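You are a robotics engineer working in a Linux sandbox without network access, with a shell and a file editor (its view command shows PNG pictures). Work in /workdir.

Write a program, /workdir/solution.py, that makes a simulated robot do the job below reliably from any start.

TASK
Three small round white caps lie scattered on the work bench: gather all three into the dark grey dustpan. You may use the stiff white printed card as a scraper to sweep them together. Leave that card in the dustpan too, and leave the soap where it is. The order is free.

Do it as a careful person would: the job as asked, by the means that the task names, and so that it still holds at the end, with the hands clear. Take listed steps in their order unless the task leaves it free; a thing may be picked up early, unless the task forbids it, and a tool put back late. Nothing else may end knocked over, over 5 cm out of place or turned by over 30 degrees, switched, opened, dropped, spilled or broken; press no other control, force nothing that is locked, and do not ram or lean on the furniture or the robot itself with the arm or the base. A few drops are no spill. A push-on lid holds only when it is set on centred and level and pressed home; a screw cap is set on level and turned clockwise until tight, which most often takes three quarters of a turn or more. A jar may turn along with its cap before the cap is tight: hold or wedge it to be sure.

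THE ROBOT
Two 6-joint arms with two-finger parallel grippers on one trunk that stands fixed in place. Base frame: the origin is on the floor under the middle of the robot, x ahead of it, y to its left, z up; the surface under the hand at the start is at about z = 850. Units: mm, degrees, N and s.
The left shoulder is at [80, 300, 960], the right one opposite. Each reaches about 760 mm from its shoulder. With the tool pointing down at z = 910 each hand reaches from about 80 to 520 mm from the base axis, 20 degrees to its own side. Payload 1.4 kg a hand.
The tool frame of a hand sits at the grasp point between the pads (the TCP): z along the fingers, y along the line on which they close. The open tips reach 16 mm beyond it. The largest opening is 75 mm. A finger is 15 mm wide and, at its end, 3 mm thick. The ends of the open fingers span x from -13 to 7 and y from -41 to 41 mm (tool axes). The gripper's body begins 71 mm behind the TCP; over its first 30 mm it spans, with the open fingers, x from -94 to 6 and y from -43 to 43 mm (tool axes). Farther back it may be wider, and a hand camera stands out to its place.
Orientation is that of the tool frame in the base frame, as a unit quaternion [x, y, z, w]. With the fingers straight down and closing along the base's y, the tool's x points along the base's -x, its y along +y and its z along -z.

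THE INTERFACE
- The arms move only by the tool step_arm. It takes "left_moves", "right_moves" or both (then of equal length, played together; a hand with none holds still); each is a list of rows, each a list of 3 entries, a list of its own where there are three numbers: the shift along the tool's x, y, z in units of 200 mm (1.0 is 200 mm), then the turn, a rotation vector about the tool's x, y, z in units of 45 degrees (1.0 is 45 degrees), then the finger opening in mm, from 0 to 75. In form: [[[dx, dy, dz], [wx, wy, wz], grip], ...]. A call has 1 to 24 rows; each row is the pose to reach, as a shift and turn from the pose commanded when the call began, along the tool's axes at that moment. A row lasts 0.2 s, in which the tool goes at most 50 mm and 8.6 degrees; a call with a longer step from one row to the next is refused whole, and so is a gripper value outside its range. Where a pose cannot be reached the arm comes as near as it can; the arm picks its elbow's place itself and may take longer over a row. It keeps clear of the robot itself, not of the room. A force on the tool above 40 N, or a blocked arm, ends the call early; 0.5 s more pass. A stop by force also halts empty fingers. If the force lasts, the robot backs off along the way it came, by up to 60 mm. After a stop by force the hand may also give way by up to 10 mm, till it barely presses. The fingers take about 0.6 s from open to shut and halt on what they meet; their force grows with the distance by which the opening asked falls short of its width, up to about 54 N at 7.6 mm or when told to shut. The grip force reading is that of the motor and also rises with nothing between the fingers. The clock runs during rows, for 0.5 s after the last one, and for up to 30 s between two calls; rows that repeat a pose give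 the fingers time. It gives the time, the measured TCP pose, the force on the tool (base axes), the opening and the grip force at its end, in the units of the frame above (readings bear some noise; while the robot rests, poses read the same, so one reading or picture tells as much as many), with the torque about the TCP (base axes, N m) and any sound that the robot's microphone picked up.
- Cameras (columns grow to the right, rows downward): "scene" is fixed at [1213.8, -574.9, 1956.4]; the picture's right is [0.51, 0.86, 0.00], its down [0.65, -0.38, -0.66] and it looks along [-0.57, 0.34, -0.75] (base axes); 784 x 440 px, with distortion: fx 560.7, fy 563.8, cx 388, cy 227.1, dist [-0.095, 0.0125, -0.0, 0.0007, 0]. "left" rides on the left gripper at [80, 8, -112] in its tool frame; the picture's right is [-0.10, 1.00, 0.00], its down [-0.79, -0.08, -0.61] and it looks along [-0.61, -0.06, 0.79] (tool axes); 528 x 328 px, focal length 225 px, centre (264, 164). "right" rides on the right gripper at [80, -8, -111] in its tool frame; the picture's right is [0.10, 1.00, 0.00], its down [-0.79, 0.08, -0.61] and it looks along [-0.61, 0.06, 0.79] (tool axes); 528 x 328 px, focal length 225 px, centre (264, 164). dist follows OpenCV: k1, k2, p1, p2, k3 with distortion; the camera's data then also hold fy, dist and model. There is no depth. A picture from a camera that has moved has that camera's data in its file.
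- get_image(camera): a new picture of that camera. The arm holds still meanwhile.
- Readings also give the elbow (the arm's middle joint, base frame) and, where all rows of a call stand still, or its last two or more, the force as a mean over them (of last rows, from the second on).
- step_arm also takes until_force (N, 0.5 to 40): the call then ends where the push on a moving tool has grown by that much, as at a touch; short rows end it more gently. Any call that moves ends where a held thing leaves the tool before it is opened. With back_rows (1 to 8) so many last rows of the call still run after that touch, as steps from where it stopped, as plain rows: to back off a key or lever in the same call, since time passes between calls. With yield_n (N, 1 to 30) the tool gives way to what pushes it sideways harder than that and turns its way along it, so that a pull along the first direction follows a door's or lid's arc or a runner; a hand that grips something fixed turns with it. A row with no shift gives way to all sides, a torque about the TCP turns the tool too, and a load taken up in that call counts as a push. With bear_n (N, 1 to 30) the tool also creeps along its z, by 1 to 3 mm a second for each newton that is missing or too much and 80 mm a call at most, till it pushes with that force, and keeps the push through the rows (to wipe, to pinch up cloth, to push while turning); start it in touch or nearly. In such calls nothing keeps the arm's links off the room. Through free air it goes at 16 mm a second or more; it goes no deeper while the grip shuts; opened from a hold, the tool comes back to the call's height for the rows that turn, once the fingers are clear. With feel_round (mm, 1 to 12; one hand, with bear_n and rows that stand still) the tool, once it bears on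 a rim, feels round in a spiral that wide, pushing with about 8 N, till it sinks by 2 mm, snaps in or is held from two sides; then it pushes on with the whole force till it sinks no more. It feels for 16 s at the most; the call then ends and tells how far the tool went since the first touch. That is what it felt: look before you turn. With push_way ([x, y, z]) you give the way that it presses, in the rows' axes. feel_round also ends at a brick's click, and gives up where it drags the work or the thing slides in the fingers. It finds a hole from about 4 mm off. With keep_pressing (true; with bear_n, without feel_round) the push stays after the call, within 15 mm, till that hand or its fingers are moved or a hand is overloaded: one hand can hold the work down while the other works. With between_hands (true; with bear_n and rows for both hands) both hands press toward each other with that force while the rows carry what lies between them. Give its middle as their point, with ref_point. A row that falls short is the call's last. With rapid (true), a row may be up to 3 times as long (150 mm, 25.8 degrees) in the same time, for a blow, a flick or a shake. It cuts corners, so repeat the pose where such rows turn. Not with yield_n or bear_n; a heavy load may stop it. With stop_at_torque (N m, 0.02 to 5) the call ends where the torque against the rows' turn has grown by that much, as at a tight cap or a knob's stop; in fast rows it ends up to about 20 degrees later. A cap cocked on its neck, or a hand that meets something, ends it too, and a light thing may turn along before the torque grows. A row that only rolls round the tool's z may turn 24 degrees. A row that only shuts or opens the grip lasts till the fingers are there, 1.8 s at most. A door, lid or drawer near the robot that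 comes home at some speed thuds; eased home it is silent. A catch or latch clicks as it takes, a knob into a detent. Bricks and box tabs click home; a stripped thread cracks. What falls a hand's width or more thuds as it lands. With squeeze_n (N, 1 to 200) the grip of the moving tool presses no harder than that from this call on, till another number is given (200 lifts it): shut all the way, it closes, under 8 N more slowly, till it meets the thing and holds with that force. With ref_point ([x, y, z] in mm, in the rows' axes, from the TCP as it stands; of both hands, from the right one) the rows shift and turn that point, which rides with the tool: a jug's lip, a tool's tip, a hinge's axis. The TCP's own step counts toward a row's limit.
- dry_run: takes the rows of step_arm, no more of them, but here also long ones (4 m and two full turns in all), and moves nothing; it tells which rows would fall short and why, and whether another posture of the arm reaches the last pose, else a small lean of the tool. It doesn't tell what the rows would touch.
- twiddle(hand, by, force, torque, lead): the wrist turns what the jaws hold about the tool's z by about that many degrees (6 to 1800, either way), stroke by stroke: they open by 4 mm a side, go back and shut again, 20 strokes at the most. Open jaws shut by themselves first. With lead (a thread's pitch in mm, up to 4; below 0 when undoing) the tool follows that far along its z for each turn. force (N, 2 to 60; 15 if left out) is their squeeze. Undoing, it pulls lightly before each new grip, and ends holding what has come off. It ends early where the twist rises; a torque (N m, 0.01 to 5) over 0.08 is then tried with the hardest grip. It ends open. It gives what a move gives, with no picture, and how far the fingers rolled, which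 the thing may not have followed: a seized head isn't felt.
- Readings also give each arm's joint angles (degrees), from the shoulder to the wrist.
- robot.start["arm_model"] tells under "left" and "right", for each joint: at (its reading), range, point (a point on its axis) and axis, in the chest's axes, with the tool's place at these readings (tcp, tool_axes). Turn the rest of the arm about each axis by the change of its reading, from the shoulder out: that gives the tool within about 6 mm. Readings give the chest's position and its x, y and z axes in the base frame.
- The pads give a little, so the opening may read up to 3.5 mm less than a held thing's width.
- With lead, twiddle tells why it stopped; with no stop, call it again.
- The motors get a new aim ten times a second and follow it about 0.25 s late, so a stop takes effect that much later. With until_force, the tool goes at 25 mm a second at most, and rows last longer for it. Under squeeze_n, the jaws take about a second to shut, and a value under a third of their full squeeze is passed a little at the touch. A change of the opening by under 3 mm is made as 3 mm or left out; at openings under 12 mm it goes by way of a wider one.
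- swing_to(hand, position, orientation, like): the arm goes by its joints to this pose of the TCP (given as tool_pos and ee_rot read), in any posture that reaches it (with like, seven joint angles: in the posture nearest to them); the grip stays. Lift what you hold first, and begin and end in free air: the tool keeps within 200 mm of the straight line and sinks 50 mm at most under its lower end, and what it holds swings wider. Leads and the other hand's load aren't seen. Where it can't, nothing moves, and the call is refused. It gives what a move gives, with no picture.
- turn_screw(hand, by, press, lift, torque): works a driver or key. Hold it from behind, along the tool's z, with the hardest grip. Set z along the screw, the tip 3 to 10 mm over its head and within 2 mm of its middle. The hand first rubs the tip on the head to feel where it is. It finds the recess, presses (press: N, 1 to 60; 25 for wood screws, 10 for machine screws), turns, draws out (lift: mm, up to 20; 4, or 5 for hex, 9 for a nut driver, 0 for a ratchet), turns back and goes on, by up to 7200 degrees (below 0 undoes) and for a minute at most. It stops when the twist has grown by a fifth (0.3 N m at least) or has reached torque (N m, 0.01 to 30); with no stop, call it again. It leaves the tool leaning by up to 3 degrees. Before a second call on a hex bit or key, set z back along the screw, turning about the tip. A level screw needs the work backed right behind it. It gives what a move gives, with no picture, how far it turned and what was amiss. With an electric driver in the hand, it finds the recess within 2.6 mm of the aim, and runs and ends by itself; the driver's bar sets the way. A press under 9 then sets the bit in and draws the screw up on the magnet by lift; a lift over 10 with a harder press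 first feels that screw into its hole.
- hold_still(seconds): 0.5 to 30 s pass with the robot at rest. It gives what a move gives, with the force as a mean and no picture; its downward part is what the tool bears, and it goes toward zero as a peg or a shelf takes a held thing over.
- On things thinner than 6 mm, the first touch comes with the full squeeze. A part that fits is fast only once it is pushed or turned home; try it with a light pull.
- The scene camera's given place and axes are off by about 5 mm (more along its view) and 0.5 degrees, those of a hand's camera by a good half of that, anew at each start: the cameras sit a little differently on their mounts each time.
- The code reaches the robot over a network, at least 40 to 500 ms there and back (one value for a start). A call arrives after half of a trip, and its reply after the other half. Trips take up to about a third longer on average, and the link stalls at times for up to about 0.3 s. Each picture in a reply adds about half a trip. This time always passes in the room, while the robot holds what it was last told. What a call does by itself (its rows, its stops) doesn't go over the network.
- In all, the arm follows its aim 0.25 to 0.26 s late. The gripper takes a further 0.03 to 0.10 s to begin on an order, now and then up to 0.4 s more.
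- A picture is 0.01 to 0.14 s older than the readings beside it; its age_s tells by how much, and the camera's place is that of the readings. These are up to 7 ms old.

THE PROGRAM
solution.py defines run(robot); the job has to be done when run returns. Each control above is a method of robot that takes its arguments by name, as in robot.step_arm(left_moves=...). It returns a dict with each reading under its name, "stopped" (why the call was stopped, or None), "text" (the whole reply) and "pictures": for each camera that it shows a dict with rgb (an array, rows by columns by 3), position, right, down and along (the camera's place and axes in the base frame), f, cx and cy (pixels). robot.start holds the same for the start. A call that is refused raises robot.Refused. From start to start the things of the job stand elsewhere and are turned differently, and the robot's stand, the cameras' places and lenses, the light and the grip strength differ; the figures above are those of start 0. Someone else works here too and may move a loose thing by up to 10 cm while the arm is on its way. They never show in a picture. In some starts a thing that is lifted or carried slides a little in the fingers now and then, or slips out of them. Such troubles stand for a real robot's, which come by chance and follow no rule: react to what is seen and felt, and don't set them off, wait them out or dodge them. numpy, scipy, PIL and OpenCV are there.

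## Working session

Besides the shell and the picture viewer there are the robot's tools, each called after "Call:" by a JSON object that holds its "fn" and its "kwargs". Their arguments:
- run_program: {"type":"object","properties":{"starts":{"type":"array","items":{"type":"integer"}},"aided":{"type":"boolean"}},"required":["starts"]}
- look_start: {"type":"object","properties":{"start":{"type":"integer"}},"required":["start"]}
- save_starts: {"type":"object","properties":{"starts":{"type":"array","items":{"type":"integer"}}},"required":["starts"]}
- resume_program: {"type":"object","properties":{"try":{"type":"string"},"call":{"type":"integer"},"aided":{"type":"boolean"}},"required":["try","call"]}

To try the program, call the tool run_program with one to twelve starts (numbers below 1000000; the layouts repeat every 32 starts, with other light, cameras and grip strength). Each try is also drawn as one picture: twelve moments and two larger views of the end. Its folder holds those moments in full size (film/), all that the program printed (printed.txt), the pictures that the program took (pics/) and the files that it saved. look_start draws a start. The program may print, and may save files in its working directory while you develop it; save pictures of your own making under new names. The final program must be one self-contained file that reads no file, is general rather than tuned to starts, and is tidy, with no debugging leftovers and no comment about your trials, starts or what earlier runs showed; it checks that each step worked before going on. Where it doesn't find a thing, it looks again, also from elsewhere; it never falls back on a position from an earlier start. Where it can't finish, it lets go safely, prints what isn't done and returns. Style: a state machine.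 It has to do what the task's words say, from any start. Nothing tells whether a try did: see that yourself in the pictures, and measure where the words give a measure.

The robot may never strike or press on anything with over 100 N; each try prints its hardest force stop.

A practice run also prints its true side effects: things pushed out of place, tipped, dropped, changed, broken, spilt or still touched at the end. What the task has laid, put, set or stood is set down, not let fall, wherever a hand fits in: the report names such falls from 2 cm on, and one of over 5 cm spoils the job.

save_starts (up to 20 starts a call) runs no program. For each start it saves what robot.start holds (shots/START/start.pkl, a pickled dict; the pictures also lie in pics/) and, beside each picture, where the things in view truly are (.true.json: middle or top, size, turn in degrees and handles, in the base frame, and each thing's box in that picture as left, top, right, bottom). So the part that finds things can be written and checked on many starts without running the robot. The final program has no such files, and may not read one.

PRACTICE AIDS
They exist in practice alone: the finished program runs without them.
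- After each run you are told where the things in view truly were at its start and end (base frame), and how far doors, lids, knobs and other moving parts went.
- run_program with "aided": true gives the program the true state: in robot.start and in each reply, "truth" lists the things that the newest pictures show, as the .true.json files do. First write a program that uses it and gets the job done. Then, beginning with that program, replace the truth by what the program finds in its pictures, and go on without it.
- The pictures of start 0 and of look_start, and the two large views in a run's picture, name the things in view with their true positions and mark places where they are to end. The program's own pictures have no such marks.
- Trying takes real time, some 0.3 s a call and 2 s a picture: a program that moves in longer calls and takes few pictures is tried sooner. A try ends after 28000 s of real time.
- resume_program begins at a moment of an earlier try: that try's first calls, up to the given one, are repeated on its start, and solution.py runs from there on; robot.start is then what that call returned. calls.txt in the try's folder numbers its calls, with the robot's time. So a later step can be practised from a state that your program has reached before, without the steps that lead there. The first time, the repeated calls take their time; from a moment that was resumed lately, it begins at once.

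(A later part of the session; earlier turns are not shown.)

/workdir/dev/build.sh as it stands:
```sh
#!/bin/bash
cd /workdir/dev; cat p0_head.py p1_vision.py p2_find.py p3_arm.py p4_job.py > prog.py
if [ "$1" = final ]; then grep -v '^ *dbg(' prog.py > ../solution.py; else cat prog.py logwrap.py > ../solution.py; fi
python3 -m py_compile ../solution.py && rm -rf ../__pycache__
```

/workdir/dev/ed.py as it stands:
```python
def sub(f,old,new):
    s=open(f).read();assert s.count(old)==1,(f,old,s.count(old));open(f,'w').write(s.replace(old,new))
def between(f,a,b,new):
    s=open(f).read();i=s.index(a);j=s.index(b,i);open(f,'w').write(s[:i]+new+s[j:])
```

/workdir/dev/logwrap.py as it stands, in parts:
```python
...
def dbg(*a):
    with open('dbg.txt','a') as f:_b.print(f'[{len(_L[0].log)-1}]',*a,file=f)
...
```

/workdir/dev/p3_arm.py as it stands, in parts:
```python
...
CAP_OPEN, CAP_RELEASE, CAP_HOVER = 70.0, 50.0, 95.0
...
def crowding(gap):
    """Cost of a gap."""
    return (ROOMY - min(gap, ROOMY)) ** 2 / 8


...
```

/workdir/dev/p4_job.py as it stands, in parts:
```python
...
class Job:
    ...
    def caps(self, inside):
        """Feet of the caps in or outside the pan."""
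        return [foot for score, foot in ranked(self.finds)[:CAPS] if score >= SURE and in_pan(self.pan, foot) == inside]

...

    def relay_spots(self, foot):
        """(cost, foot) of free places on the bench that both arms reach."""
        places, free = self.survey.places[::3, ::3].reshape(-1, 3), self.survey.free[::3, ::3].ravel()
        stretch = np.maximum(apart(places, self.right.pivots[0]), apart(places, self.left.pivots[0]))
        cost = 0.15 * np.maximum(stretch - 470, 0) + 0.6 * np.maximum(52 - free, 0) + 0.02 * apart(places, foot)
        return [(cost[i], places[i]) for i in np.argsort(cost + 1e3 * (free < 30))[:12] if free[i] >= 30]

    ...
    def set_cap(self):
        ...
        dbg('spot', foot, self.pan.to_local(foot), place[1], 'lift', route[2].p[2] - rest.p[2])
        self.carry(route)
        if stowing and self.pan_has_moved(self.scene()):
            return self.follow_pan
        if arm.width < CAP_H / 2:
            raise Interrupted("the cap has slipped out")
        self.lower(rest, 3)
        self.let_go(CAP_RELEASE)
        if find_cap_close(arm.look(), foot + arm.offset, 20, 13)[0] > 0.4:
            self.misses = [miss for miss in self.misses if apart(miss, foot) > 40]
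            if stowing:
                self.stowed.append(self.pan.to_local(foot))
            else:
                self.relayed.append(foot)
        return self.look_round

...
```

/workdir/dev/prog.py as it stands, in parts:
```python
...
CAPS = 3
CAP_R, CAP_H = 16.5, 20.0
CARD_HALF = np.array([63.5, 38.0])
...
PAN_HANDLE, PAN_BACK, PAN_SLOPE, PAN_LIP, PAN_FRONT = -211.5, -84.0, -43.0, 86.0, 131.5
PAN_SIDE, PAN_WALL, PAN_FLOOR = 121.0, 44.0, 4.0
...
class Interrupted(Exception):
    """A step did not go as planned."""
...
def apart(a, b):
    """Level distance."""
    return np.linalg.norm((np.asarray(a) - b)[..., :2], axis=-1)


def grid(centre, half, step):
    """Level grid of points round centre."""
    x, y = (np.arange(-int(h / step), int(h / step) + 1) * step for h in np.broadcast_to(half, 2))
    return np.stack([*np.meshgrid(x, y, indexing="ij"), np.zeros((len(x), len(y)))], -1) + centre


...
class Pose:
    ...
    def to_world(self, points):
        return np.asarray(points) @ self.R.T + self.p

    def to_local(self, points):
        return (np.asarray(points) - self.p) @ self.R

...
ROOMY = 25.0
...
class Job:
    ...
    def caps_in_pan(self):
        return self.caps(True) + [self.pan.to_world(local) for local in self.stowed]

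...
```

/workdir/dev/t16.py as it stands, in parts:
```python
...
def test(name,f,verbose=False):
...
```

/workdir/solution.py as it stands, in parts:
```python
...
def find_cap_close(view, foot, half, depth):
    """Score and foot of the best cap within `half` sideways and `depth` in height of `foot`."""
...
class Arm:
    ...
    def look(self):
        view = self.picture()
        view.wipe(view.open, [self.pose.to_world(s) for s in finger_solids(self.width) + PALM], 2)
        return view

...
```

```bash
cd /workdir/dev; cat > t17.py <<'EOF'
from t16 import *
def ahead(cost, pairs, more):
    return cost + np.array([ahead(cost + row, pairs, more - 1).min() for row in pairs]) if more > 0 else cost
def v2(step=17,half=(51,85),lip=12,back=30,cw=0.8,coff=12,capw=1.0,keep=25,cx=-5,capoff=0,side=0):
    def pan_spots(self):
        local=grid([cx, 0, PAN_FLOOR], half, step).reshape(-1, 3);feet=self.pan.to_world(local)
        crowd=lambda g:(ROOMY-np.minimum(g,ROOMY))**2/8
        others=self.caps_in_pan()
        x,y,_=local.T
        cost=crowd(np.min([PAN_LIP-lip-x,PAN_SIDE-side-np.abs(y)],0)-CAP_R)+0.3*crowd(x-PAN_BACK-back-CAP_R)
        cost+=cw*crowd(np.maximum((np.abs(self.card.to_local(feet)[:,:2])-CARD_HALF).max(1)-CAP_R+coff,0))
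        free=np.ones(len(feet),bool)
        for o in others:
            g=apart(feet,o)-2*CAP_R;cost+=capw*crowd(g-capoff);free&=g>10
        feet,cost=feet[free],cost[free]
        pairs=capw*crowd(apart(feet[:,None],feet)-2*CAP_R-capoff)
        cost=ahead(cost,pairs,CAPS-1-len(others));cost-=cost.min()
        return [(cost[i],feet[i]) for i in np.argsort(cost)[:keep]]
    return pan_spots
if __name__=='__main__':
    test('la',v2(),True)
    test('la back40',v2(back=40))
    test('la back40 lip16',v2(back=40,lip=16))
    test('la back40 lip16 step12',v2(back=40,lip=16,step=12,half=(48,84),cx=0,keep=40))
    test('la back40 lip16 coff17',v2(back=40,lip=16,coff=17))
    test('la back40 lip16 coff17 step12',v2(back=40,lip=16,coff=17,step=12,half=(48,84),cx=0,keep=40))
EOF
timeout 560 python3 t17.py
```

```text
0 81 [  7. -52.] [[29.0, 17.0, 16.0, 25.0], [29.0, 85.0, 84.0, 21.0], [-22.0, 51.0, 46.0, 22.0]]
1 -82 [11. 44.] [[29.0, -17.0, 9.0, 25.0], [29.0, -85.0, 76.0, 23.0], [-22.0, -68.0, 51.0, 18.0]]
2 83 [  4. -55.] [[29.0, 17.0, 18.0, 25.0], [29.0, 85.0, 86.0, 19.0], [-22.0, 34.0, 34.0, 18.0]]
3 77 [  0. -50.] [[29.0, 17.0, 12.0, 25.0], [-22.0, 51.0, 47.0, 21.0], [46.0, 85.0, 80.0, 18.0]]
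5 -88 [10. 68.] [[29.0, -68.0, 81.0, 25.0], [29.0, 0.0, 13.0, 25.0], [-22.0, -17.0, 32.0, 19.0]]
6 79 [ -6. -74.] [[29.0, 0.0, 16.0, 25.0], [29.0, 68.0, 84.0, 25.0], [-22.0, 51.0, 71.0, 18.0]]
7 90 [ -2. -46.] [[29.0, 17.0, 9.0, 25.0], [29.0, 85.0, 77.0, 22.0], [-22.0, 51.0, 43.0, 20.0]]
9 -99 [ 4. 50.] [[29.0, -17.0, 13.0, 25.0], [29.0, -85.0, 81.0, 23.0], [-22.0, -51.0, 45.0, 21.0]]
21 90 [ 12. -52.] [[29.0, 17.0, 14.0, 25.0], [29.0, 85.0, 82.0, 19.0], [-22.0, 51.0, 49.0, 23.0]]
29 83 [  6. -46.] [[29.0, 17.0, 8.0, 25.0], [29.0, 85.0, 76.0, 23.0], [-22.0, 51.0, 44.0, 22.0]]
8 73 [  5. -45.] [[29.0, 17.0, 7.0, 25.0], [29.0, 85.0, 75.0, 20.0], [-22.0, 34.0, 24.0, 18.0]]
10 83 [  6. -53.] [[29.0, 17.0, 15.0, 25.0], [29.0, 85.0, 83.0, 20.0], [-22.0, 51.0, 49.0, 16.0]]
11 91 [  7. -53.] [[29.0, 17.0, 15.0, 25.0], [29.0, 85.0, 83.0, 21.0], [-22.0, 51.0, 50.0, 17.0]]
12 89 [  4. -57.] [[29.0, 17.0, 21.0, 25.0], [29.0, 85.0, 89.0, 21.0], [-22.0, 68.0, 69.0, 20.0]]
13 -86 [ 3. 58.] [[29.0, -17.0, 20.0, 25.0], [29.0, -85.0, 88.0, 23.0], [-22.0, -68.0, 72.0, 19.0]]
14 95 [  9. -54.] [[29.0, 17.0, 17.0, 25.0], [29.0, 85.0, 85.0, 18.0], [-22.0, 51.0, 50.0, 19.0]]
15 89 [  3. -53.] [[29.0, 17.0, 17.0, 25.0], [29.0, 85.0, 85.0, 22.0], [-22.0, 51.0, 47.0, 15.0]]
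16 84 [ -3. -52.] [[29.0, 17.0, 15.0, 25.0], [29.0, 85.0, 83.0, 18.0], [-22.0, 51.0, 49.0, 21.0]]
17 95 [  9. -52.] [[29.0, 17.0, 16.0, 25.0], [29.0, 85.0, 83.0, 19.0], [-22.0, 51.0, 47.0, 19.0]]
18 105 [  4. -54.] [[29.0, 17.0, 15.0, 25.0], [29.0, 85.0, 83.0, 19.0], [-22.0, 51.0, 52.0, 19.0]]
20 90 [  4. -54.] [[29.0, 17.0, 16.0, 25.0], [29.0, 85.0, 84.0, 22.0], [-22.0, 51.0, 51.0, 13.0]]
22 85 [  6. -56.] [[29.0, 17.0, 18.0, 25.0], [29.0, 85.0, 86.0, 23.0], [-22.0, 51.0, 53.0, 15.0]]
23 87 [ 20. -51.] [[29.0, 17.0, 13.0, 25.0], [29.0, 85.0, 81.0, 17.0], [-22.0, 34.0, 30.0, 19.0]]
24 -75 [21. 51.] [[29.0, -17.0, 13.0, 25.0], [29.0, -85.0, 81.0, 18.0], [-22.0, -34.0, 32.0, 23.0]]
25 90 [ 14. -50.] [[29.0, 17.0, 13.0, 25.0], [29.0, 85.0, 81.0, 22.0], [-22.0, 51.0, 47.0, 13.0]]
26 90 [ 16. -52.] [[29.0, 17.0, 14.0, 25.0], [29.0, 85.0, 82.0, 17.0], [-22.0, 34.0, 32.0, 18.0]]
27 77 [ 21. -49.] [[29.0, 17.0, 12.0, 25.0], [29.0, 85.0, 80.0, 21.0], [-22.0, 34.0, 29.0, 19.0]]
28 85 [ 20. -50.] [[29.0, 17.0, 13.0, 25.0], [29.0, 85.0, 81.0, 21.0], [-22.0, 34.0, 30.0, 15.0]]
30 90 [ 20. -51.] [[29.0, 17.0, 13.0, 25.0], [29.0, 85.0, 81.0, 21.0], [-22.0, 34.0, 31.0, 19.0]]
31 108 [ 17. -51.] [[29.0, 17.0, 13.0, 25.0], [29.0, 85.0, 81.0, 24.0], [-22.0, 51.0, 46.0, 19.0]]
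la x>40: 1 max x 46 on card: 0 edge: 0 gap pct [13. 16. 19. 22.] 7s
la back40 x>40: 1 max x 46 on card: 0 edge: 0 gap pct [13. 16. 19. 22.] 7s
la back40 lip16 x>40: 0 max x 29 on card: 0 edge: 0 gap pct [ 9. 15. 19. 22.] 7s
la back40 lip16 step12 x>40: 0 max x 36 on card: 0 edge: 0 gap pct [11. 15. 19. 22.] 11s
la back40 lip16 coff17 x>40: 0 max x 29 on card: 0 edge: 3 gap pct [ 9. 16. 19. 22.] 7s
la back40 lip16 coff17 step12 x>40: 0 max x 36 on card: 0 edge: 2 gap pct [13. 15. 19. 22.] 10s
```

```bash
cd /workdir/dev; python3 - <<'EOF'
from ed import *
sub('p3_arm.py','''    return (ROOMY - min(gap, ROOMY)) ** 2 / 8
''','''    return (ROOMY - np.minimum(gap, ROOMY)) ** 2 / 8


def with_followers(cost, pairs, count):
    """Each spot's cost plus that of the best spots for `count` more things; `pairs` is what two spots cost together."""
    if count <= 0:
        return cost
    return cost + np.array([with_followers(cost + row, pairs, count - 1).min() for row in pairs])
''')
between('p4_job.py','    def pan_spots(self):','    def relay_spots','''    def pan_spots(self):
        """(cost, foot) of places for a cap: well inside the pan, off the card, and with room for the other caps."""
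        feet = self.pan.to_world(grid([-5, 0, PAN_FLOOR], (51, 85), 17).reshape(-1, 3))
        others = np.reshape(self.caps_in_pan(), (-1, 3))
        gap = apart(feet[:, None], others).min(1, initial=np.inf) - 2 * CAP_R
        feet, gap = feet[gap > 10], gap[gap > 10]
        if not len(feet):
            raise Interrupted("no room is left in the dustpan")
        x, y, _ = self.pan.to_local(feet).T
        cost = crowding(gap) + crowding(np.minimum(PAN_LIP - 14 - x, PAN_SIDE - np.abs(y)) - CAP_R)
        cost += 0.3 * crowding(x - PAN_BACK - CAP_OPEN / 2 - CAP_R)
        if self.card is not None:
            off_card = (np.abs(self.card.to_local(feet)[:, :2]) - CARD_HALF).max(1) - CAP_R
            cost += 0.8 * crowding(np.maximum(off_card + 12, 0))
        cost = with_followers(cost, crowding(apart(feet[:, None], feet) - 2 * CAP_R), CAPS - 1 - len(self.caps(True)))
        return [(cost[i] - cost.min(), feet[i]) for i in np.argsort(cost)[:25]]

''')
EOF
./build.sh; awk 'length>120{print FILENAME":"FNR": "length": "$0}' p[0-4]_*.py | grep -v "dbg("
cat > t18.py <<'EOF'
from t16 import *
def f(job):
    job.finds=[[.9,job.pan.to_world(l)] for l in job.stowed]
    return job.pan_spots()
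test('new',f)
EOF
python3 t18.py
cat > fin.py <<'EOF'
"""paste-free check of end places from a run reply: reads text on stdin"""
EOF
rm fin.py; ls ../runs/019_start73/; grep -c . ../runs/019_start73/printed.txt
```

```text
new x>40: 0 max x 29 on card: 0 edge: 0 gap pct [ 9. 15. 19. 22.] 8s
calls.txt
film
film.png
pics
printed.txt
solution.py
2
```

```bash
cd /workdir/dev; ./build.sh final; grep -c dbg ../solution.py; md5sum ../solution.py
```

```text
0
32caf6207a46aeb5b75f5090497fef4a  ../solution.py
```

Call:
{"fn": "run_program", "kwargs": {"starts": [77,78,79,80,81,82,84,85,86,87,88,89]}}

```text
start 77: the program ran to its end; ended at 269 s after 170 calls; force stops 0; side effects: none; picture: runs/020_start77/film.png
truly, at the start (base frame, mm): lime shampoo cap middle [460.0, 70.0, 860.0], turned 90.0 degrees; dustpan middle [508.0, -245.0, 882.0], turned -87.0 degrees; gummy bottle cap middle [610.0, 220.0, 860.0], turned 90.0 degrees; musk shampoo cap middle [480.0, 190.0, 860.0], turned 90.0 degrees; shelf care card middle [600.0, 80.0, 914.0], turned 90.0 degrees; shea soap box middle [600.0, 80.0, 882.0], turned 90.0 degrees; dusty rose soap pack middle [780.0, 295.0, 879.0], turned 90.0 degrees; dusty lemon soap pack middle [790.0, 180.0, 878.0], turned 90.0 degrees; self-inking stamp middle [720.0, -420.0, 894.0], turned -90.0 degrees
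truly, at the end (base frame, mm): lime shampoo cap middle [495.0, -311.0, 864.0], turned 44.0 degrees; dustpan middle [507.0, -247.0, 882.0], turned -86.0 degrees; gummy bottle cap middle [448.0, -260.0, 863.0], turned 79.0 degrees; musk shampoo cap middle [429.0, -318.0, 864.0], turned 28.0 degrees; shelf care card middle [561.0, -301.0, 854.0], turned 94.0 degrees
truly, parts that move: scan key slides from 0 (shut) to 2 (open) mm: -0 at the start, -0 to -0 on the way, -0 at the end; stamp's sprung foot slides from 0 (shut) to 12 (open) mm: -0 at the start, -0 to -0 on the way, -0 at the end
take_cap: a cap is out of reach
take_cap: a cap is out of reach
Done: the three caps and the card lie in the dustpan.

start 78: the program ran to its end; ended at 161 s after 114 calls; force stops 0; side effects: none; picture: runs/020_start78/film.png
truly, at the start (base frame, mm): lime shampoo cap middle [460.0, -30.0, 860.0], turned 90.0 degrees; dustpan middle [499.0, -350.0, 882.0], turned 93.0 degrees; gummy bottle cap middle [610.0, 120.0, 860.0], turned 90.0 degrees; musk shampoo cap middle [480.0, 90.0, 860.0], turned 90.0 degrees; shelf care card middle [600.0, -20.0, 914.0], turned 90.0 degrees; shea soap box middle [600.0, -20.0, 882.0], turned 90.0 degrees; self-inking stamp middle [720.0, -520.0, 894.0], turned -90.0 degrees; stamp's sprung foot middle [720.0, -520.0, 869.0], slid to -0.0 (shut 0.0, open 12.0); dusty rose soap pack middle [780.0, 195.0, 879.0], turned 90.0 degrees; sticky herbal soap pack middle [780.0, -180.0, 878.0], turned 90.0 degrees; dusty aqua soap pack middle [770.0, -50.0, 878.0], turned 90.0 degrees; dusty lemon soap pack middle [790.0, 80.0, 878.0], turned 90.0 degrees
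truly, at the end (base frame, mm): lime shampoo cap middle [481.0, -289.0, 864.0], turned 59.0 degrees; dustpan middle [499.0, -350.0, 882.0], turned 93.0 degrees; gummy bottle cap middle [453.0, -333.0, 864.0], turned 3.0 degrees; musk shampoo cap middle [428.0, -293.0, 864.0], turned 49.0 degrees; shelf care card middle [552.0, -288.0, 854.0], turned 90.0 degrees
truly, parts that move: stamp's sprung foot slides from 0 (shut) to 12 (open) mm: -0 at the start, -0 to -0 on the way, -0 at the end; scan key slides from 0 (shut) to 2 (open) mm: -0 at the start, -0 to -0 on the way, -0 at the end; kitchen scale tare button slides from 0 (shut) to 2 (open) mm: -0 at the start, -0 to -0 on the way, -0 at the end; print key slides from 0 (shut) to 2 (open) mm: -0 at the start, -0 to -0 on the way, -0 at the end; spray bottle trigger turns from 0 (shut) to 20 (open) degrees: -0 at the start, -0 to -0 on the way, -0 at the end
Done: the three caps and the card lie in the dustpan.

start 79: the program ran to its end; ended at 207 s after 113 calls; force stops 0; side effects: none; picture: runs/020_start79/film.png
truly, at the start (base frame, mm): lime shampoo cap middle [460.0, -30.0, 860.0], turned 90.0 degrees; dustpan middle [550.0, -358.0, 882.0], turned 90.0 degrees; gummy bottle cap middle [610.0, 120.0, 860.0], turned 90.0 degrees; musk shampoo cap middle [480.0, 90.0, 860.0], turned 90.0 degrees; shelf care card middle [600.0, -20.0, 914.0], turned 90.0 degrees; shea soap box middle [600.0, -20.0, 882.0], turned 90.0 degrees; dusty rose soap pack middle [780.0, 195.0, 879.0], turned 90.0 degrees; dusty lemon soap pack middle [790.0, 80.0, 878.0], turned 90.0 degrees
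truly, at the end (base frame, mm): lime shampoo cap middle [531.0, -282.0, 864.0], turned 53.0 degrees; dustpan middle [551.0, -358.0, 882.0], turned 90.0 degrees; gummy bottle cap middle [503.0, -326.0, 864.0], turned -40.0 degrees; musk shampoo cap middle [480.0, -283.0, 864.0], turned 48.0 degrees; shelf care card middle [606.0, -304.0, 854.0], turned 89.0 degrees
truly, parts that move: stamp's sprung foot slides from 0 (shut) to 12 (open) mm: -0 at the start, -0 to -0 on the way, -0 at the end; scan key slides from 0 (shut) to 2 (open) mm: -0 at the start, -0 to -0 on the way, -0 at the end
Done: the three caps and the card lie in the dustpan.

start 80: the program ran to its end; ended at 205 s after 131 calls; force stops 0; side effects: none; picture: runs/020_start80/film.png
truly, at the start (base frame, mm): lime shampoo cap middle [410.0, 20.0, 860.0], turned 90.0 degrees; dustpan middle [479.0, -317.0, 882.0], turned 84.0 degrees; gummy bottle cap middle [560.0, 170.0, 860.0], turned 90.0 degrees; musk shampoo cap middle [430.0, 140.0, 860.0], turned 90.0 degrees; shelf care card middle [550.0, 30.0, 914.0], turned 90.0 degrees; shea soap box middle [550.0, 30.0, 882.0], turned 90.0 degrees; self-inking stamp middle [670.0, -470.0, 894.0], turned -90.0 degrees; stamp's sprung foot middle [670.0, -470.0, 869.0], slid to -0.0 (shut 0.0, open 12.0); dusty rose soap pack middle [730.0, 245.0, 879.0], turned 90.0 degrees; sticky herbal soap pack middle [730.0, -130.0, 878.0], turned 90.0 degrees; dusty lemon soap pack middle [740.0, 130.0, 878.0], turned 90.0 degrees; dusty aqua soap pack middle [720.0, 0.0, 878.0], turned 90.0 degrees
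truly, at the end (base frame, mm): lime shampoo cap middle [468.0, -244.0, 864.0], turned 54.0 degrees; dustpan middle [479.0, -317.0, 882.0], turned 84.0 degrees; gummy bottle cap middle [434.0, -283.0, 864.0], turned -72.0 degrees; musk shampoo cap middle [398.0, -232.0, 864.0], turned 38.0 degrees; shelf care card middle [532.0, -265.0, 854.0], turned 85.0 degrees
truly, parts that move: stamp's sprung foot slides from 0 (shut) to 12 (open) mm: -0 at the start, -0 to -0 on the way, -0 at the end; scan key slides from 0 (shut) to 2 (open) mm: -0 at the start, -0 to -0 on the way, -0 at the end
Done: the three caps and the card lie in the dustpan.

start 81: the program ran to its end; ended at 198 s after 109 calls; force stops 0; side effects: none; picture: runs/020_start81/film.png
truly, at the start (base frame, mm): lime shampoo cap middle [460.0, -30.0, 860.0], turned 90.0 degrees; dustpan middle [550.0, -367.0, 882.0], turned 95.0 degrees; gummy bottle cap middle [610.0, 120.0, 860.0], turned 90.0 degrees; musk shampoo cap middle [480.0, 90.0, 860.0], turned 90.0 degrees; shelf care card middle [600.0, -20.0, 914.0], turned 90.0 degrees; shea soap box middle [600.0, -20.0, 882.0], turned 90.0 degrees; dusty rose soap pack middle [780.0, 195.0, 879.0], turned 90.0 degrees; dusty lemon soap pack middle [790.0, 80.0, 878.0], turned 90.0 degrees
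truly, at the end (base frame, mm): lime shampoo cap middle [532.0, -296.0, 864.0], turned 56.0 degrees; dustpan middle [550.0, -367.0, 882.0], turned 95.0 degrees; gummy bottle cap middle [543.0, -344.0, 864.0], turned -18.0 degrees; musk shampoo cap middle [484.0, -319.0, 864.0], turned 60.0 degrees; shelf care card middle [597.0, -306.0, 854.0], turned 92.0 degrees
truly, parts that move: stamp's sprung foot slides from 0 (shut) to 12 (open) mm: -0 at the start, -0 to -0 on the way, -0 at the end; scan key slides from 0 (shut) to 2 (open) mm: -0 at the start, -0 to -0 on the way, -0 at the end; kitchen scale tare button slides from 0 (shut) to 2 (open) mm: -0 at the start, -0 to -0 on the way, -0 at the end; top pedestal drawer slides from 0 (shut) to 455 (open) mm: 0 at the start, 0 to 0 on the way, 0 at the end
Done: the three caps and the card lie in the dustpan.

start 82: the program ran to its end; ended at 181 s after 107 calls; force stops 0; side effects: none; picture: runs/020_start82/film.png
truly, at the start (base frame, mm): lime shampoo cap middle [410.0, 20.0, 860.0], turned 90.0 degrees; dustpan middle [476.0, -279.0, 882.0], turned 105.0 degrees; gummy bottle cap middle [560.0, 170.0, 860.0], turned 90.0 degrees; musk shampoo cap middle [430.0, 140.0, 860.0], turned 90.0 degrees; shelf care card middle [550.0, 30.0, 914.0], turned 90.0 degrees; shea soap box middle [550.0, 30.0, 882.0], turned 90.0 degrees; dusty rose soap pack middle [730.0, 245.0, 879.0], turned 90.0 degrees; dusty lemon soap pack middle [740.0, 130.0, 878.0], turned 90.0 degrees; self-inking stamp middle [670.0, -470.0, 894.0], turned -90.0 degrees; stamp's sprung foot middle [670.0, -470.0, 869.0], slid to -0.0 (shut 0.0, open 12.0); dusty aqua soap pack middle [720.0, 0.0, 878.0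], turned 90.0 degrees
truly, at the end (base frame, mm): lime shampoo cap middle [445.0, -219.0, 864.0], turned 62.0 degrees; dustpan middle [476.0, -279.0, 882.0], turned 105.0 degrees; gummy bottle cap middle [442.0, -259.0, 864.0], turned -40.0 degrees; musk shampoo cap middle [394.0, -235.0, 864.0], turned 56.0 degrees; shelf care card middle [511.0, -212.0, 854.0], turned 106.0 degrees
truly, parts that move: stamp's sprung foot slides from 0 (shut) to 12 (open) mm: -0 at the start, -0 to -0 on the way, -0 at the end; scan key slides from 0 (shut) to 2 (open) mm: -0 at the start, -0 to -0 on the way, -0 at the end; kitchen scale tare button slides from 0 (shut) to 2 (open) mm: -0 at the start, -0 to -0 on the way, -0 at the end
Done: the three caps and the card lie in the dustpan.

start 84: the program ran to its end; ended at 221 s after 125 calls; force stops 0; side effects: none; picture: runs/020_start84/film.png
truly, at the start (base frame, mm): lime shampoo cap middle [460.0, 20.0, 860.0], turned 90.0 degrees; dustpan middle [550.0, -308.0, 882.0], turned 90.0 degrees; gummy bottle cap middle [610.0, 170.0, 860.0], turned 90.0 degrees; musk shampoo cap middle [480.0, 140.0, 860.0], turned 90.0 degrees; shelf care card middle [600.0, 30.0, 914.0], turned 90.0 degrees; shea soap box middle [600.0, 30.0, 882.0], turned 90.0 degrees; dusty rose soap pack middle [780.0, 245.0, 879.0], turned 90.0 degrees; dusty lemon soap pack middle [790.0, 130.0, 878.0], turned 90.0 degrees; self-inking stamp middle [720.0, -470.0, 894.0], turned -90.0 degrees; stamp's sprung foot middle [720.0, -470.0, 869.0], slid to -0.0 (shut 0.0, open 12.0)
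truly, at the end (base frame, mm): lime shampoo cap middle [532.0, -235.0, 864.0], turned 78.0 degrees; dustpan middle [551.0, -308.0, 882.0], turned 90.0 degrees; gummy bottle cap middle [496.0, -267.0, 864.0], turned -39.0 degrees; musk shampoo cap middle [466.0, -240.0, 864.0], turned 47.0 degrees; shelf care card middle [597.0, -251.0, 854.0], turned 91.0 degrees
truly, parts that move: stamp's sprung foot slides from 0 (shut) to 12 (open) mm: -0 at the start, -0 to -0 on the way, -0 at the end; scan key slides from 0 (shut) to 2 (open) mm: -0 at the start, -0 to -0 on the way, -0 at the end
Done: the three caps and the card lie in the dustpan.

start 85: the program ran to its end; ended at 194 s after 132 calls; force stops 0; side effects: none; picture: runs/020_start85/film.png
truly, at the start (base frame, mm): lime shampoo cap middle [360.0, 70.0, 860.0], turned 90.0 degrees; dustpan middle [405.0, -298.0, 882.0], turned 90.0 degrees; gummy bottle cap middle [510.0, 220.0, 860.0], turned 90.0 degrees; musk shampoo cap middle [380.0, 190.0, 860.0], turned 90.0 degrees; shelf care card middle [500.0, 80.0, 914.0], turned 90.0 degrees; shea soap box middle [500.0, 80.0, 882.0], turned 90.0 degrees; dusty rose soap pack middle [680.0, 295.0, 879.0], turned 90.0 degrees; self-inking stamp middle [620.0, -420.0, 894.0], turned -90.0 degrees; stamp's sprung foot middle [620.0, -420.0, 869.0], slid to -0.0 (shut 0.0, open 12.0); dusty lemon soap pack middle [690.0, 180.0, 878.0], turned 90.0 degrees; sticky herbal soap pack middle [680.0, -80.0, 878.0], turned 90.0 degrees; dusty aqua soap pack middle [670.0, 50.0, 878.0], turned 90.0 degrees; wad of shrink film middle [800.0, 353.0, 855.0], its own corners [[783.0, 341.0, 850.0], [818.0, 384.0, 858.0], [827.0, 362.0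, 859.0], [775.0, 322.0, 852.0]], 24% lying open; scan key middle [800.0, -320.0, 879.0], slid to -0.0 (shut 0.0, open 2.0)
truly, at the end (base frame, mm): lime shampoo cap middle [379.0, -224.0, 864.0], turned 52.0 degrees; dustpan middle [405.0, -298.0, 882.0], turned 90.0 degrees; gummy bottle cap middle [340.0, -265.0, 864.0], turned -7.0 degrees; musk shampoo cap middle [312.0, -225.0, 864.0], turned 36.0 degrees; shelf care card middle [457.0, -243.0, 854.0], turned 91.0 degrees
truly, parts that move: stamp's sprung foot slides from 0 (shut) to 12 (open) mm: -0 at the start, -0 to -0 on the way, -0 at the end; scan key slides from 0 (shut) to 2 (open) mm: -0 at the start, -0 to -0 on the way, -0 at the end; spray bottle trigger turns from 0 (shut) to 20 (open) degrees: -0 at the start, -0 to -0 on the way, -0 at the end
Done: the three caps and the card lie in the dustpan.

start 86: the program ran to its end; ended at 184 s after 107 calls; force stops 0; side effects: none; picture: runs/020_start86/film.png
truly, at the start (base frame, mm): lime shampoo cap middle [460.0, -30.0, 860.0], turned 90.0 degrees; dustpan middle [489.0, -374.0, 882.0], turned 85.0 degrees; gummy bottle cap middle [610.0, 120.0, 860.0], turned 90.0 degrees; musk shampoo cap middle [480.0, 90.0, 860.0], turned 90.0 degrees; shelf care card middle [600.0, -20.0, 914.0], turned 90.0 degrees; shea soap box middle [600.0, -20.0, 882.0], turned 90.0 degrees; self-inking stamp middle [720.0, -520.0, 894.0], turned -90.0 degrees; stamp's sprung foot middle [720.0, -520.0, 869.0], slid to -0.0 (shut 0.0, open 12.0); dusty rose soap pack middle [780.0, 195.0, 879.0], turned 90.0 degrees; sticky herbal soap pack middle [780.0, -180.0, 878.0], turned 90.0 degrees; dusty aqua soap pack middle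 [770.0, -50.0, 878.0], turned 90.0 degrees
truly, at the end (base frame, mm): lime shampoo cap middle [477.0, -301.0, 864.0], turned 55.0 degrees; dustpan middle [489.0, -374.0, 882.0], turned 85.0 degrees; gummy bottle cap middle [474.0, -352.0, 864.0], turned -62.0 degrees; musk shampoo cap middle [423.0, -333.0, 864.0], turned 41.0 degrees; shelf care card middle [544.0, -321.0, 854.0], turned 83.0 degrees
truly, parts that move: stamp's sprung foot slides from 0 (shut) to 12 (open) mm: -0 at the start, -0 to -0 on the way, -0 at the end; scan key slides from 0 (shut) to 2 (open) mm: -0 at the start, -0 to -0 on the way, -0 at the end
Done: the three caps and the card lie in the dustpan.

start 87: the program ran to its end; ended at 221 s after 135 calls; force stops 0; side effects: none; picture: runs/020_start87/film.png
truly, at the start (base frame, mm): lime shampoo cap middle [410.0, 70.0, 860.0], turned 90.0 degrees; dustpan middle [502.0, -264.0, 882.0], turned 87.0 degrees; gummy bottle cap middle [560.0, 220.0, 860.0], turned 90.0 degrees; musk shampoo cap middle [430.0, 190.0, 860.0], turned 90.0 degrees; shelf care card middle [550.0, 80.0, 914.0], turned 90.0 degrees; shea soap box middle [550.0, 80.0, 882.0], turned 90.0 degrees; self-inking stamp middle [670.0, -420.0, 894.0], turned -90.0 degrees; stamp's sprung foot middle [670.0, -420.0, 869.0], slid to -0.0 (shut 0.0, open 12.0); dusty rose soap pack middle [730.0, 295.0, 879.0], turned 90.0 degrees; dusty lemon soap pack middle [740.0, 180.0, 878.0], turned 90.0 degrees; sticky herbal soap pack middle [730.0, -80.0, 878.0], turned 90.0 degrees; dusty aqua soap pack middle [720.0, 50.0, 878.0], turned 90.0 degrees
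truly, at the end (base frame, mm): lime shampoo cap middle [492.0, -199.0, 864.0], turned 57.0 degrees; dustpan middle [500.0, -263.0, 882.0], turned 86.0 degrees; gummy bottle cap middle [463.0, -244.0, 864.0], turned -65.0 degrees; musk shampoo cap middle [422.0, -194.0, 864.0], turned 46.0 degrees; shelf care card middle [554.0, -209.0, 854.0], turned 85.0 degrees
truly, parts that move: stamp's sprung foot slides from 0 (shut) to 12 (open) mm: -0 at the start, -0 to -0 on the way, -0 at the end; scan key slides from 0 (shut) to 2 (open) mm: -0 at the start, -0 to -0 on the way, -0 at the end; kitchen scale tare button slides from 0 (shut) to 2 (open) mm: -0 at the start, -0 to -0 on the way, -0 at the end
Done: the three caps and the card lie in the dustpan.

start 88: the program ran to its end; ended at 194 s after 129 calls; force stops 0; side effects: none; picture: runs/020_start88/film.png
truly, at the start (base frame, mm): lime shampoo cap middle [360.0, 70.0, 860.0], turned 90.0 degrees; dustpan middle [422.0, -235.0, 882.0], turned -75.0 degrees; gummy bottle cap middle [510.0, 220.0, 860.0], turned 90.0 degrees; musk shampoo cap middle [380.0, 190.0, 860.0], turned 90.0 degrees; shelf care card middle [500.0, 80.0, 914.0], turned 90.0 degrees; shea soap box middle [500.0, 80.0, 882.0], turned 90.0 degrees; self-inking stamp middle [620.0, -420.0, 894.0], turned -90.0 degrees; stamp's sprung foot middle [620.0, -420.0, 869.0], slid to -0.0 (shut 0.0, open 12.0); dusty rose soap pack middle [680.0, 295.0, 879.0], turned 90.0 degrees; dusty lemon soap pack middle [690.0, 180.0, 878.0], turned 90.0 degrees; sticky herbal soap pack middle [680.0, -80.0, 878.0], turned 90.0 degrees; dusty aqua soap pack middle [670.0, 50.0, 878.0], turned 90.0 degrees; scan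 key middle [800.0, -320.0, 879.0], slid to -0.0 (shut 0.0, open 2.0)
truly, at the end (base frame, mm): lime shampoo cap middle [419.0, -310.0, 864.0], turned 38.0 degrees; dustpan middle [423.0, -234.0, 882.0], turned -76.0 degrees; gummy bottle cap middle [379.0, -278.0, 864.0], turned 114.0 degrees; musk shampoo cap middle [352.0, -332.0, 864.0], turned 37.0 degrees; shelf care card middle [486.0, -280.0, 854.0], turned 105.0 degrees
truly, parts that move: stamp's sprung foot slides from 0 (shut) to 12 (open) mm: -0 at the start, -0 to -0 on the way, -0 at the end; scan key slides from 0 (shut) to 2 (open) mm: -0 at the start, -0 to -0 on the way, -0 at the end; print key slides from 0 (shut) to 2 (open) mm: -0 at the start, -0 to -0 on the way, -0 at the end; kitchen scale tare button slides from 0 (shut) to 2 (open) mm: -0 at the start, -0 to -0 on the way, -0 at the end; top pedestal drawer slides from 0 (shut) to 455 (open) mm: 0 at the start, 0 to 0 on the way, 0 at the end
Done: the three caps and the card lie in the dustpan.

start 89: the program ran to its end; ended at 189 s after 120 calls; force stops 0; side effects: none; picture: runs/020_start89/film.png
truly, at the start (base frame, mm): lime shampoo cap middle [460.0, 20.0, 860.0], turned 90.0 degrees; dustpan middle [550.0, -308.0, 882.0], turned 90.0 degrees; gummy bottle cap middle [610.0, 170.0, 860.0], turned 90.0 degrees; musk shampoo cap middle [480.0, 140.0, 860.0], turned 90.0 degrees; shelf care card middle [600.0, 30.0, 914.0], turned 90.0 degrees; shea soap box middle [600.0, 30.0, 882.0], turned 90.0 degrees; dusty rose soap pack middle [780.0, 245.0, 879.0], turned 90.0 degrees; dusty lemon soap pack middle [790.0, 130.0, 878.0], turned 90.0 degrees; self-inking stamp middle [720.0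, -470.0, 894.0], turned -90.0 degrees; stamp's sprung foot middle [720.0, -470.0, 869.0], slid to -0.0 (shut 0.0, open 12.0)
truly, at the end (base frame, mm): lime shampoo cap middle [533.0, -240.0, 864.0], turned 59.0 degrees; dustpan middle [549.0, -308.0, 882.0], turned 90.0 degrees; gummy bottle cap middle [528.0, -283.0, 864.0], turned -38.0 degrees; musk shampoo cap middle [479.0, -252.0, 864.0], turned 51.0 degrees; shelf care card middle [601.0, -252.0, 854.0], turned 91.0 degrees
truly, parts that move: stamp's sprung foot slides from 0 (shut) to 12 (open) mm: -0 at the start, -0 to -0 on the way, -0 at the end; scan key slides from 0 (shut) to 2 (open) mm: -0 at the start, -0 to -0 on the way, -0 at the end
Done: the three caps and the card lie in the dustpan.
```

```bash
cd /workdir/dev; cp ../solution.py attic/final_v2.py; python3 - <<'EOF'
from ed import *
sub('p4_job.py','''        if find_cap_close(arm.look(), foot + arm.offset, 20, 13)[0] > 0.4:
''','''        dbg('set %.2f' % (_s := find_cap_close(arm.look(), foot + arm.offset, 20, 13))[0], _s[1] - foot - arm.offset, 'offset', arm.offset)
        if find_cap_close(arm.look(), foot + arm.offset, 20, 13)[0] > 0.4:
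''')
EOF
./build.sh
```

```text
(no output)
```

Call:
{"fn": "run_program", "kwargs": {"starts": [77,82,84]}}

```text
start 77: the program ran to its end; ended at 238 s after 148 calls; force stops 0; side effects: none; picture: runs/021_start77/film.png
truly, at the start (base frame, mm): lime shampoo cap middle [460.0, 70.0, 860.0], turned 90.0 degrees; dustpan middle [508.0, -245.0, 882.0], turned -87.0 degrees; gummy bottle cap middle [610.0, 220.0, 860.0], turned 90.0 degrees; musk shampoo cap middle [480.0, 190.0, 860.0], turned 90.0 degrees; shelf care card middle [600.0, 80.0, 914.0], turned 90.0 degrees; shea soap box middle [600.0, 80.0, 882.0], turned 90.0 degrees; dusty rose soap pack middle [780.0, 295.0, 879.0], turned 90.0 degrees; dusty lemon soap pack middle [790.0, 180.0, 878.0], turned 90.0 degrees; self-inking stamp middle [720.0, -420.0, 894.0], turned -90.0 degrees
truly, at the end (base frame, mm): lime shampoo cap middle [493.0, -310.0, 864.0], turned 44.0 degrees; dustpan middle [507.0, -246.0, 882.0], turned -87.0 degrees; gummy bottle cap middle [446.0, -262.0, 863.0], turned 80.0 degrees; musk shampoo cap middle [432.0, -319.0, 864.0], turned 28.0 degrees; shelf care card middle [561.0, -300.0, 854.0], turned 93.0 degrees
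truly, parts that move: scan key slides from 0 (shut) to 2 (open) mm: -0 at the start, -0 to -0 on the way, -0 at the end; stamp's sprung foot slides from 0 (shut) to 12 (open) mm: -0 at the start, -0 to -0 on the way, -0 at the end
take_cap: a cap is out of reach
Done: the three caps and the card lie in the dustpan.

start 82: the program ran to its end; ended at 181 s after 111 calls; force stops 0; side effects: none; picture: runs/021_start82/film.png
truly, at the start (base frame, mm): lime shampoo cap middle [410.0, 20.0, 860.0], turned 90.0 degrees; dustpan middle [476.0, -279.0, 882.0], turned 105.0 degrees; gummy bottle cap middle [560.0, 170.0, 860.0], turned 90.0 degrees; musk shampoo cap middle [430.0, 140.0, 860.0], turned 90.0 degrees; shelf care card middle [550.0, 30.0, 914.0], turned 90.0 degrees; shea soap box middle [550.0, 30.0, 882.0], turned 90.0 degrees; dusty rose soap pack middle [730.0, 245.0, 879.0], turned 90.0 degrees; dusty lemon soap pack middle [740.0, 130.0, 878.0], turned 90.0 degrees; self-inking stamp middle [670.0, -470.0, 894.0], turned -90.0 degrees; stamp's sprung foot middle [670.0, -470.0, 869.0], slid to -0.0 (shut 0.0, open 12.0); dusty aqua soap pack middle [720.0, 0.0, 878.0], turned 90.0 degrees
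truly, at the end (base frame, mm): lime shampoo cap middle [446.0, -219.0, 864.0], turned 56.0 degrees; dustpan middle [476.0, -279.0, 882.0], turned 105.0 degrees; gummy bottle cap middle [425.0, -267.0, 864.0], turned -40.0 degrees; musk shampoo cap middle [394.0, -232.0, 864.0], turned 53.0 degrees; shelf care card middle [511.0, -213.0, 854.0], turned 106.0 degrees
truly, parts that move: stamp's sprung foot slides from 0 (shut) to 12 (open) mm: -0 at the start, -0 to -0 on the way, -0 at the end; scan key slides from 0 (shut) to 2 (open) mm: -0 at the start, -0 to -0 on the way, -0 at the end; kitchen scale tare button slides from 0 (shut) to 2 (open) mm: -0 at the start, -0 to -0 on the way, -0 at the end
Done: the three caps and the card lie in the dustpan.

start 84: the program ran to its end; ended at 223 s after 130 calls; force stops 0; side effects: none; picture: runs/021_start84/film.png
truly, at the start (base frame, mm): lime shampoo cap middle [460.0, 20.0, 860.0], turned 90.0 degrees; dustpan middle [550.0, -308.0, 882.0], turned 90.0 degrees; gummy bottle cap middle [610.0, 170.0, 860.0], turned 90.0 degrees; musk shampoo cap middle [480.0, 140.0, 860.0], turned 90.0 degrees; shelf care card middle [600.0, 30.0, 914.0], turned 90.0 degrees; shea soap box middle [600.0, 30.0, 882.0], turned 90.0 degrees; dusty rose soap pack middle [780.0, 245.0, 879.0], turned 90.0 degrees; dusty lemon soap pack middle [790.0, 130.0, 878.0], turned 90.0 degrees; self-inking stamp middle [720.0, -470.0, 894.0], turned -90.0 degrees; stamp's sprung foot middle [720.0, -470.0, 869.0], slid to -0.0 (shut 0.0, open 12.0)
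truly, at the end (base frame, mm): lime shampoo cap middle [531.0, -236.0, 864.0], turned 78.0 degrees; dustpan middle [550.0, -308.0, 882.0], turned 90.0 degrees; gummy bottle cap middle [505.0, -270.0, 864.0], turned -40.0 degrees; musk shampoo cap middle [462.0, -237.0, 864.0], turned 46.0 degrees; shelf care card middle [598.0, -252.0, 854.0], turned 91.0 degrees
truly, parts that move: stamp's sprung foot slides from 0 (shut) to 12 (open) mm: -0 at the start, -0 to -0 on the way, -0 at the end; scan key slides from 0 (shut) to 2 (open) mm: -0 at the start, -0 to -0 on the way, -0 at the end
Done: the three caps and the card lie in the dustpan.
```

```bash
cd /workdir; grep -v "STATE decide\|sight\|width" runs/021_start77/dbg.txt | cut -c1-230 | sed -n 12,200p; for s in 82 84; do echo == $s; grep "spot\|set \|down\|plan" runs/021_start$s/dbg.txt | cut -c1-160; done
```

```text
[19] rest [23.8 26.3 59.7] [ 0.7  0.1 -0.7] held [-6.8  0.  43.6]
[22] held 0.97 [1.9 2.4 0.4] [ 3.2 -1.8 -1.3]
[26] STATE look_round
[29] pan 0.99 [ 506.8 -295.2  850. ] -86.00474532583591
[29] card 0.91 [ 560.3 -309.9  852.1] 94.0776722006786
[29] caps [(0.82, [458.0, 60.0]), (0.8, [475.0, 178.0]), (0.76, [605.0, 208.0]), (0.55, [725.0, -432.0]), (0.43, [590.0, -358.0]), (0.4, [288.0, -515.0]), (0.39, [235.0, -148.0]), (0.37, [250.0, -508.0])]
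[29] STATE take_cap
[29] plan right [ 1.  42.2 27. ] [ 12.3 -31.1  20. ]
[37] STATE set_cap
[38] spot [ 491.8 -325.3  854. ] [ 29. -17.   4.] -3.357070521018882 lift 70.0
[46] set 0.66 [-11.4   0.9   2.1] offset [12.4 13.6 -2.3]
[47] STATE look_round
[50] pan 0.99 [ 506.7 -295.2  850. ] -86.02459643293425
[50] card again 0.92 [ 560.1 -309.8  852.1] 94.0008473360886
[50] caps [(0.92, [490.0, -315.0]), (0.81, [475.0, 178.0]), (0.77, [605.0, 208.0]), (0.55, [725.0, -432.0]), (0.43, [590.0, -358.0]), (0.39, [288.0, -515.0]), (0.38, [225.0, -138.0]), (0.38, [582.0, -268.0])]
[50] STATE take_cap
[50] plan left [42.1 49.  46. ] [  8.5 -16.5  20. ]
[58] STATE set_cap
[58] spot [460.   6. 850.] [-303.7  -25.7    0. ] -36.32956172217779 lift 26.0
[65] set 0.80 [-4.3  3.2  1.4] offset [ 6.7 15.2 -7. ]
[66] STATE look_round
[69] pan 0.99 [ 506.8 -295.2  850. ] -86.01496310065812
[69] card again 0.92 [ 560.1 -309.8  852.1] 94.03694787124928
[69] caps [(0.93, [490.0, -315.0]), (0.86, [462.0, 10.0]), (0.77, [605.0, 208.0]), (0.55, [725.0, -432.0]), (0.42, [590.0, -358.0]), (0.39, [250.0, -508.0]), (0.39, [250.0, -545.0]), (0.39, [238.0, -150.0])]
[69] STATE take_cap
[69] plan right [ 0.1 37.6 20. ] [ 14.4 -35.8  20. ]
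[77] STATE set_cap
[78] spot [ 424.  -330.1  854. ] [ 29. -85.   4.] -4.722576168409264 lift 70.0
[86] set 0.74 [-1.1 -0.  -1.3] offset [11.6 11.2 -2.7]
[87] STATE look_round
[90] pan 0.99 [ 506.7 -295.8  849.9] -85.90417492420772
[90] card again 0.93 [ 560.  -310.5  852.1] 94.0422169305145
[90] caps [(0.91, [490.0, -315.0]), (0.9, [430.0, -330.0]), (0.77, [605.0, 208.0]), (0.55, [725.0, -432.0]), (0.44, [588.0, -358.0]), (0.38, [250.0, -545.0]), (0.38, [288.0, -508.0]), (0.38, [222.0, -138.0])]
[90] STATE take_cap
[90] plan left [inf nan nan] [20.7 35.4 34. ]
[100] STATE set_cap
[100] spot [460.   6. 850.] [-304.4  -25.     0. ] -36.32956172217779 lift 26.0
[107] set 0.69 [-6.  -0.3 -1.9] offset [11.6 20.1 -8.4]
[108] STATE look_round
[111] pan 0.99 [ 506.7 -295.8  849.9] -85.89383037406247
[111] card again 0.93 [ 560.  -310.5  852.1] 94.02758543483144
[111] caps [(0.91, [490.0, -315.0]), (0.9, [430.0, -330.0]), (0.54, [725.0, -432.0]), (0.45, [590.0, -358.0]), (0.4, [288.0, -515.0]), (0.39, [270.0, -305.0]), (0.38, [250.0, -545.0]), (0.36, [258.0, -340.0])]
[111] STATE search
[114] caps [(0.35, [750.0, -425.0]), (0.33, [738.0, -732.0]), (0.33, [548.0, -278.0]), (0.31, [925.0, -330.0])]
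[114] STATE take_cap
[115] plan left [inf nan nan] [inf nan nan]
[115] take_cap: a cap is out of reach
[115] STATE recover
[115] STATE look_round
[116] pan 0.99 [ 506.7 -295.8  850. ] -85.90829569916755
[116] card again 0.93 [ 560.  -310.4  852.1] 94.07055123975782
[116] caps [(0.91, [490.0, -315.0]), (0.9, [430.0, -330.0]), (0.55, [725.0, -432.0]), (0.44, [590.0, -358.0]), (0.4, [235.0, -148.0]), (0.4, [582.0, -270.0]), (0.39, [288.0, -512.0]), (0.38, [270.0, -305.0])]
[116] STATE search
[119] caps [(0.33, [752.0, -428.0])]
[119] STATE search
[122] caps [(0.34, [688.0, -702.0])]
[122] STATE search
[125] caps [(0.61, [460.0, 14.0]), (0.37, [350.0, 66.0]), (0.33, [350.0, 8.0])]
[125] STATE take_cap
[125] plan right [22.6 37.4 20. ] [ 15.7 -36.3  20. ]
[135] STATE set_cap
[136] spot [ 437.3 -278.7  854. ] [-22. -68.   4.] 98.23461444778226 lift 70.0
[144] set 0.85 [-0.3  0.7 -3.1] offset [10.  21.4 -1.7]
[145] STATE look_round
[148] pan 0.99 [ 506.7 -295.8  850. ] -85.8979341363826
[148] card again 0.93 [ 560.  -310.4  852.1] 94.0590182434435
[148] caps [(0.91, [490.0, -315.0]), (0.87, [430.0, -330.0]), (0.78, [445.0, -272.0]), (0.54, [725.0, -432.0]), (0.45, [590.0, -358.0]), (0.4, [288.0, -515.0]), (0.39, [270.0, -305.0]), (0.39, [238.0, -150.0])]
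[148] Done: the three caps and the card lie in the dustpan.
== 82
[24] down [ 1.2 -0.2 -1.2] width 0.0
[29] plan right [ 0.  42.5 20. ] [  7.4 -38.2  20. ]
[38] spot [ 444.8 -216.   854.1] [29. 17.  4.] 12.337632539673441 lift 26.0
[43] down [3.5 0.9 2.5] width 31.9
[46] set 0.78 [ 1.9  3.1 -4.7] offset [-0.2 -4.2 -2.5]
[50] plan right [ 5.8 49.8 27. ] [  3.5 -23.2  20. ]
[59] spot [ 395.7 -229.8  854. ] [29. 68.  4.] 11.837633191834836 lift 48.0
[64] down [ 2.  -0.5 -2.2] width 31.9
[67] set 0.90 [-4.   1.5 -4. ] offset [ 1.5  0.  -0.6]
[71] plan left [inf nan nan] [  5.1 -14.5  20. ]
[79] spot [424.   6. 850.] [248.3 -23.1  -0. ] -38.92571110126801 lift 26.0
[83] down [-0.7 -0.1  0.8] width 31.5
[86] set 0.71 [-0.5  5.6  0.5] offset [ 1.9 -0.7 -3.9]
[90] plan right [ 6.9 40.8 20. ] [ 11.9 -38.4  20. ]
[99] spot [ 425.9 -274.3  854.1] [-22.  51.   4.] -65.96177554355137 lift 48.0
[104] down [ 0.7  0.8 -0.8] width 31.7
[107] set 0.81 [-3.7  8.9 -1.1] offset [ 1.4 -0.8 -3.3]
== 84
[24] down [1.6 0.2 0.1] width 0.0
[29] plan right [ 1.2 19.4 20. ] [ 11.  -35.3  20. ]
[38] spot [ 523.7 -236.   853.8] [29. 17.  4.] 7.855347529512177 lift 26.0
[43] down [ 0.4 -0.4  0.4] width 31.6
[46] set 0.79 [ 0.6 -0.7 -1.8] offset [10.9  1.9  1. ]
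[50] plan left [20.8 47.  40. ] [ 11.  -20.9  20. ]
[58] spot [460. -30. 850.] [234.9  81.2   0.2] -39.52263127117112 lift 26.0
[62] down [-1.3  1.3  1.8] width 31.6
[65] set 0.82 [-1.2  6.1  2.1] offset [ 9.3 -9.   1.3]
[69] plan right [ 0.2 35.2 20. ] [ 18.1 -18.4  20. ]
[78] spot [ 455.7 -235.8  853.8] [29. 85.  4.] 9.212427120567334 lift 26.0
[83] down [-0.5  0.1  3.8] width 32.0
[86] set 0.85 [ 2.3  0.4 -2.4] offset [ 9.7 -0.4  0.7]
[90] plan left [inf nan nan] [ 13.5 -13.2  27. ]
[98] spot [460. -30. 850.] [234.9  81.2   0.2] -39.52263127117112 lift 26.0
[102] down [-0.  -0.1  0.6] width 31.6
[105] set 0.72 [ 0.4 -2.2  0.4] offset [11.1 -5.   3.5]
[109] plan right [13.3 34.8 20. ] [ 18.3 -18.9  20. ]
[118] spot [ 489.7 -286.9  853.8] [-22.  51.   4.] -68.25822823429503 lift 48.0
[123] down [ 2.4  0.3 -0.1] width 31.2
[126] set 0.83 [-1.4  9.8  3.4] offset [17.6  6.5 -4.7]
```

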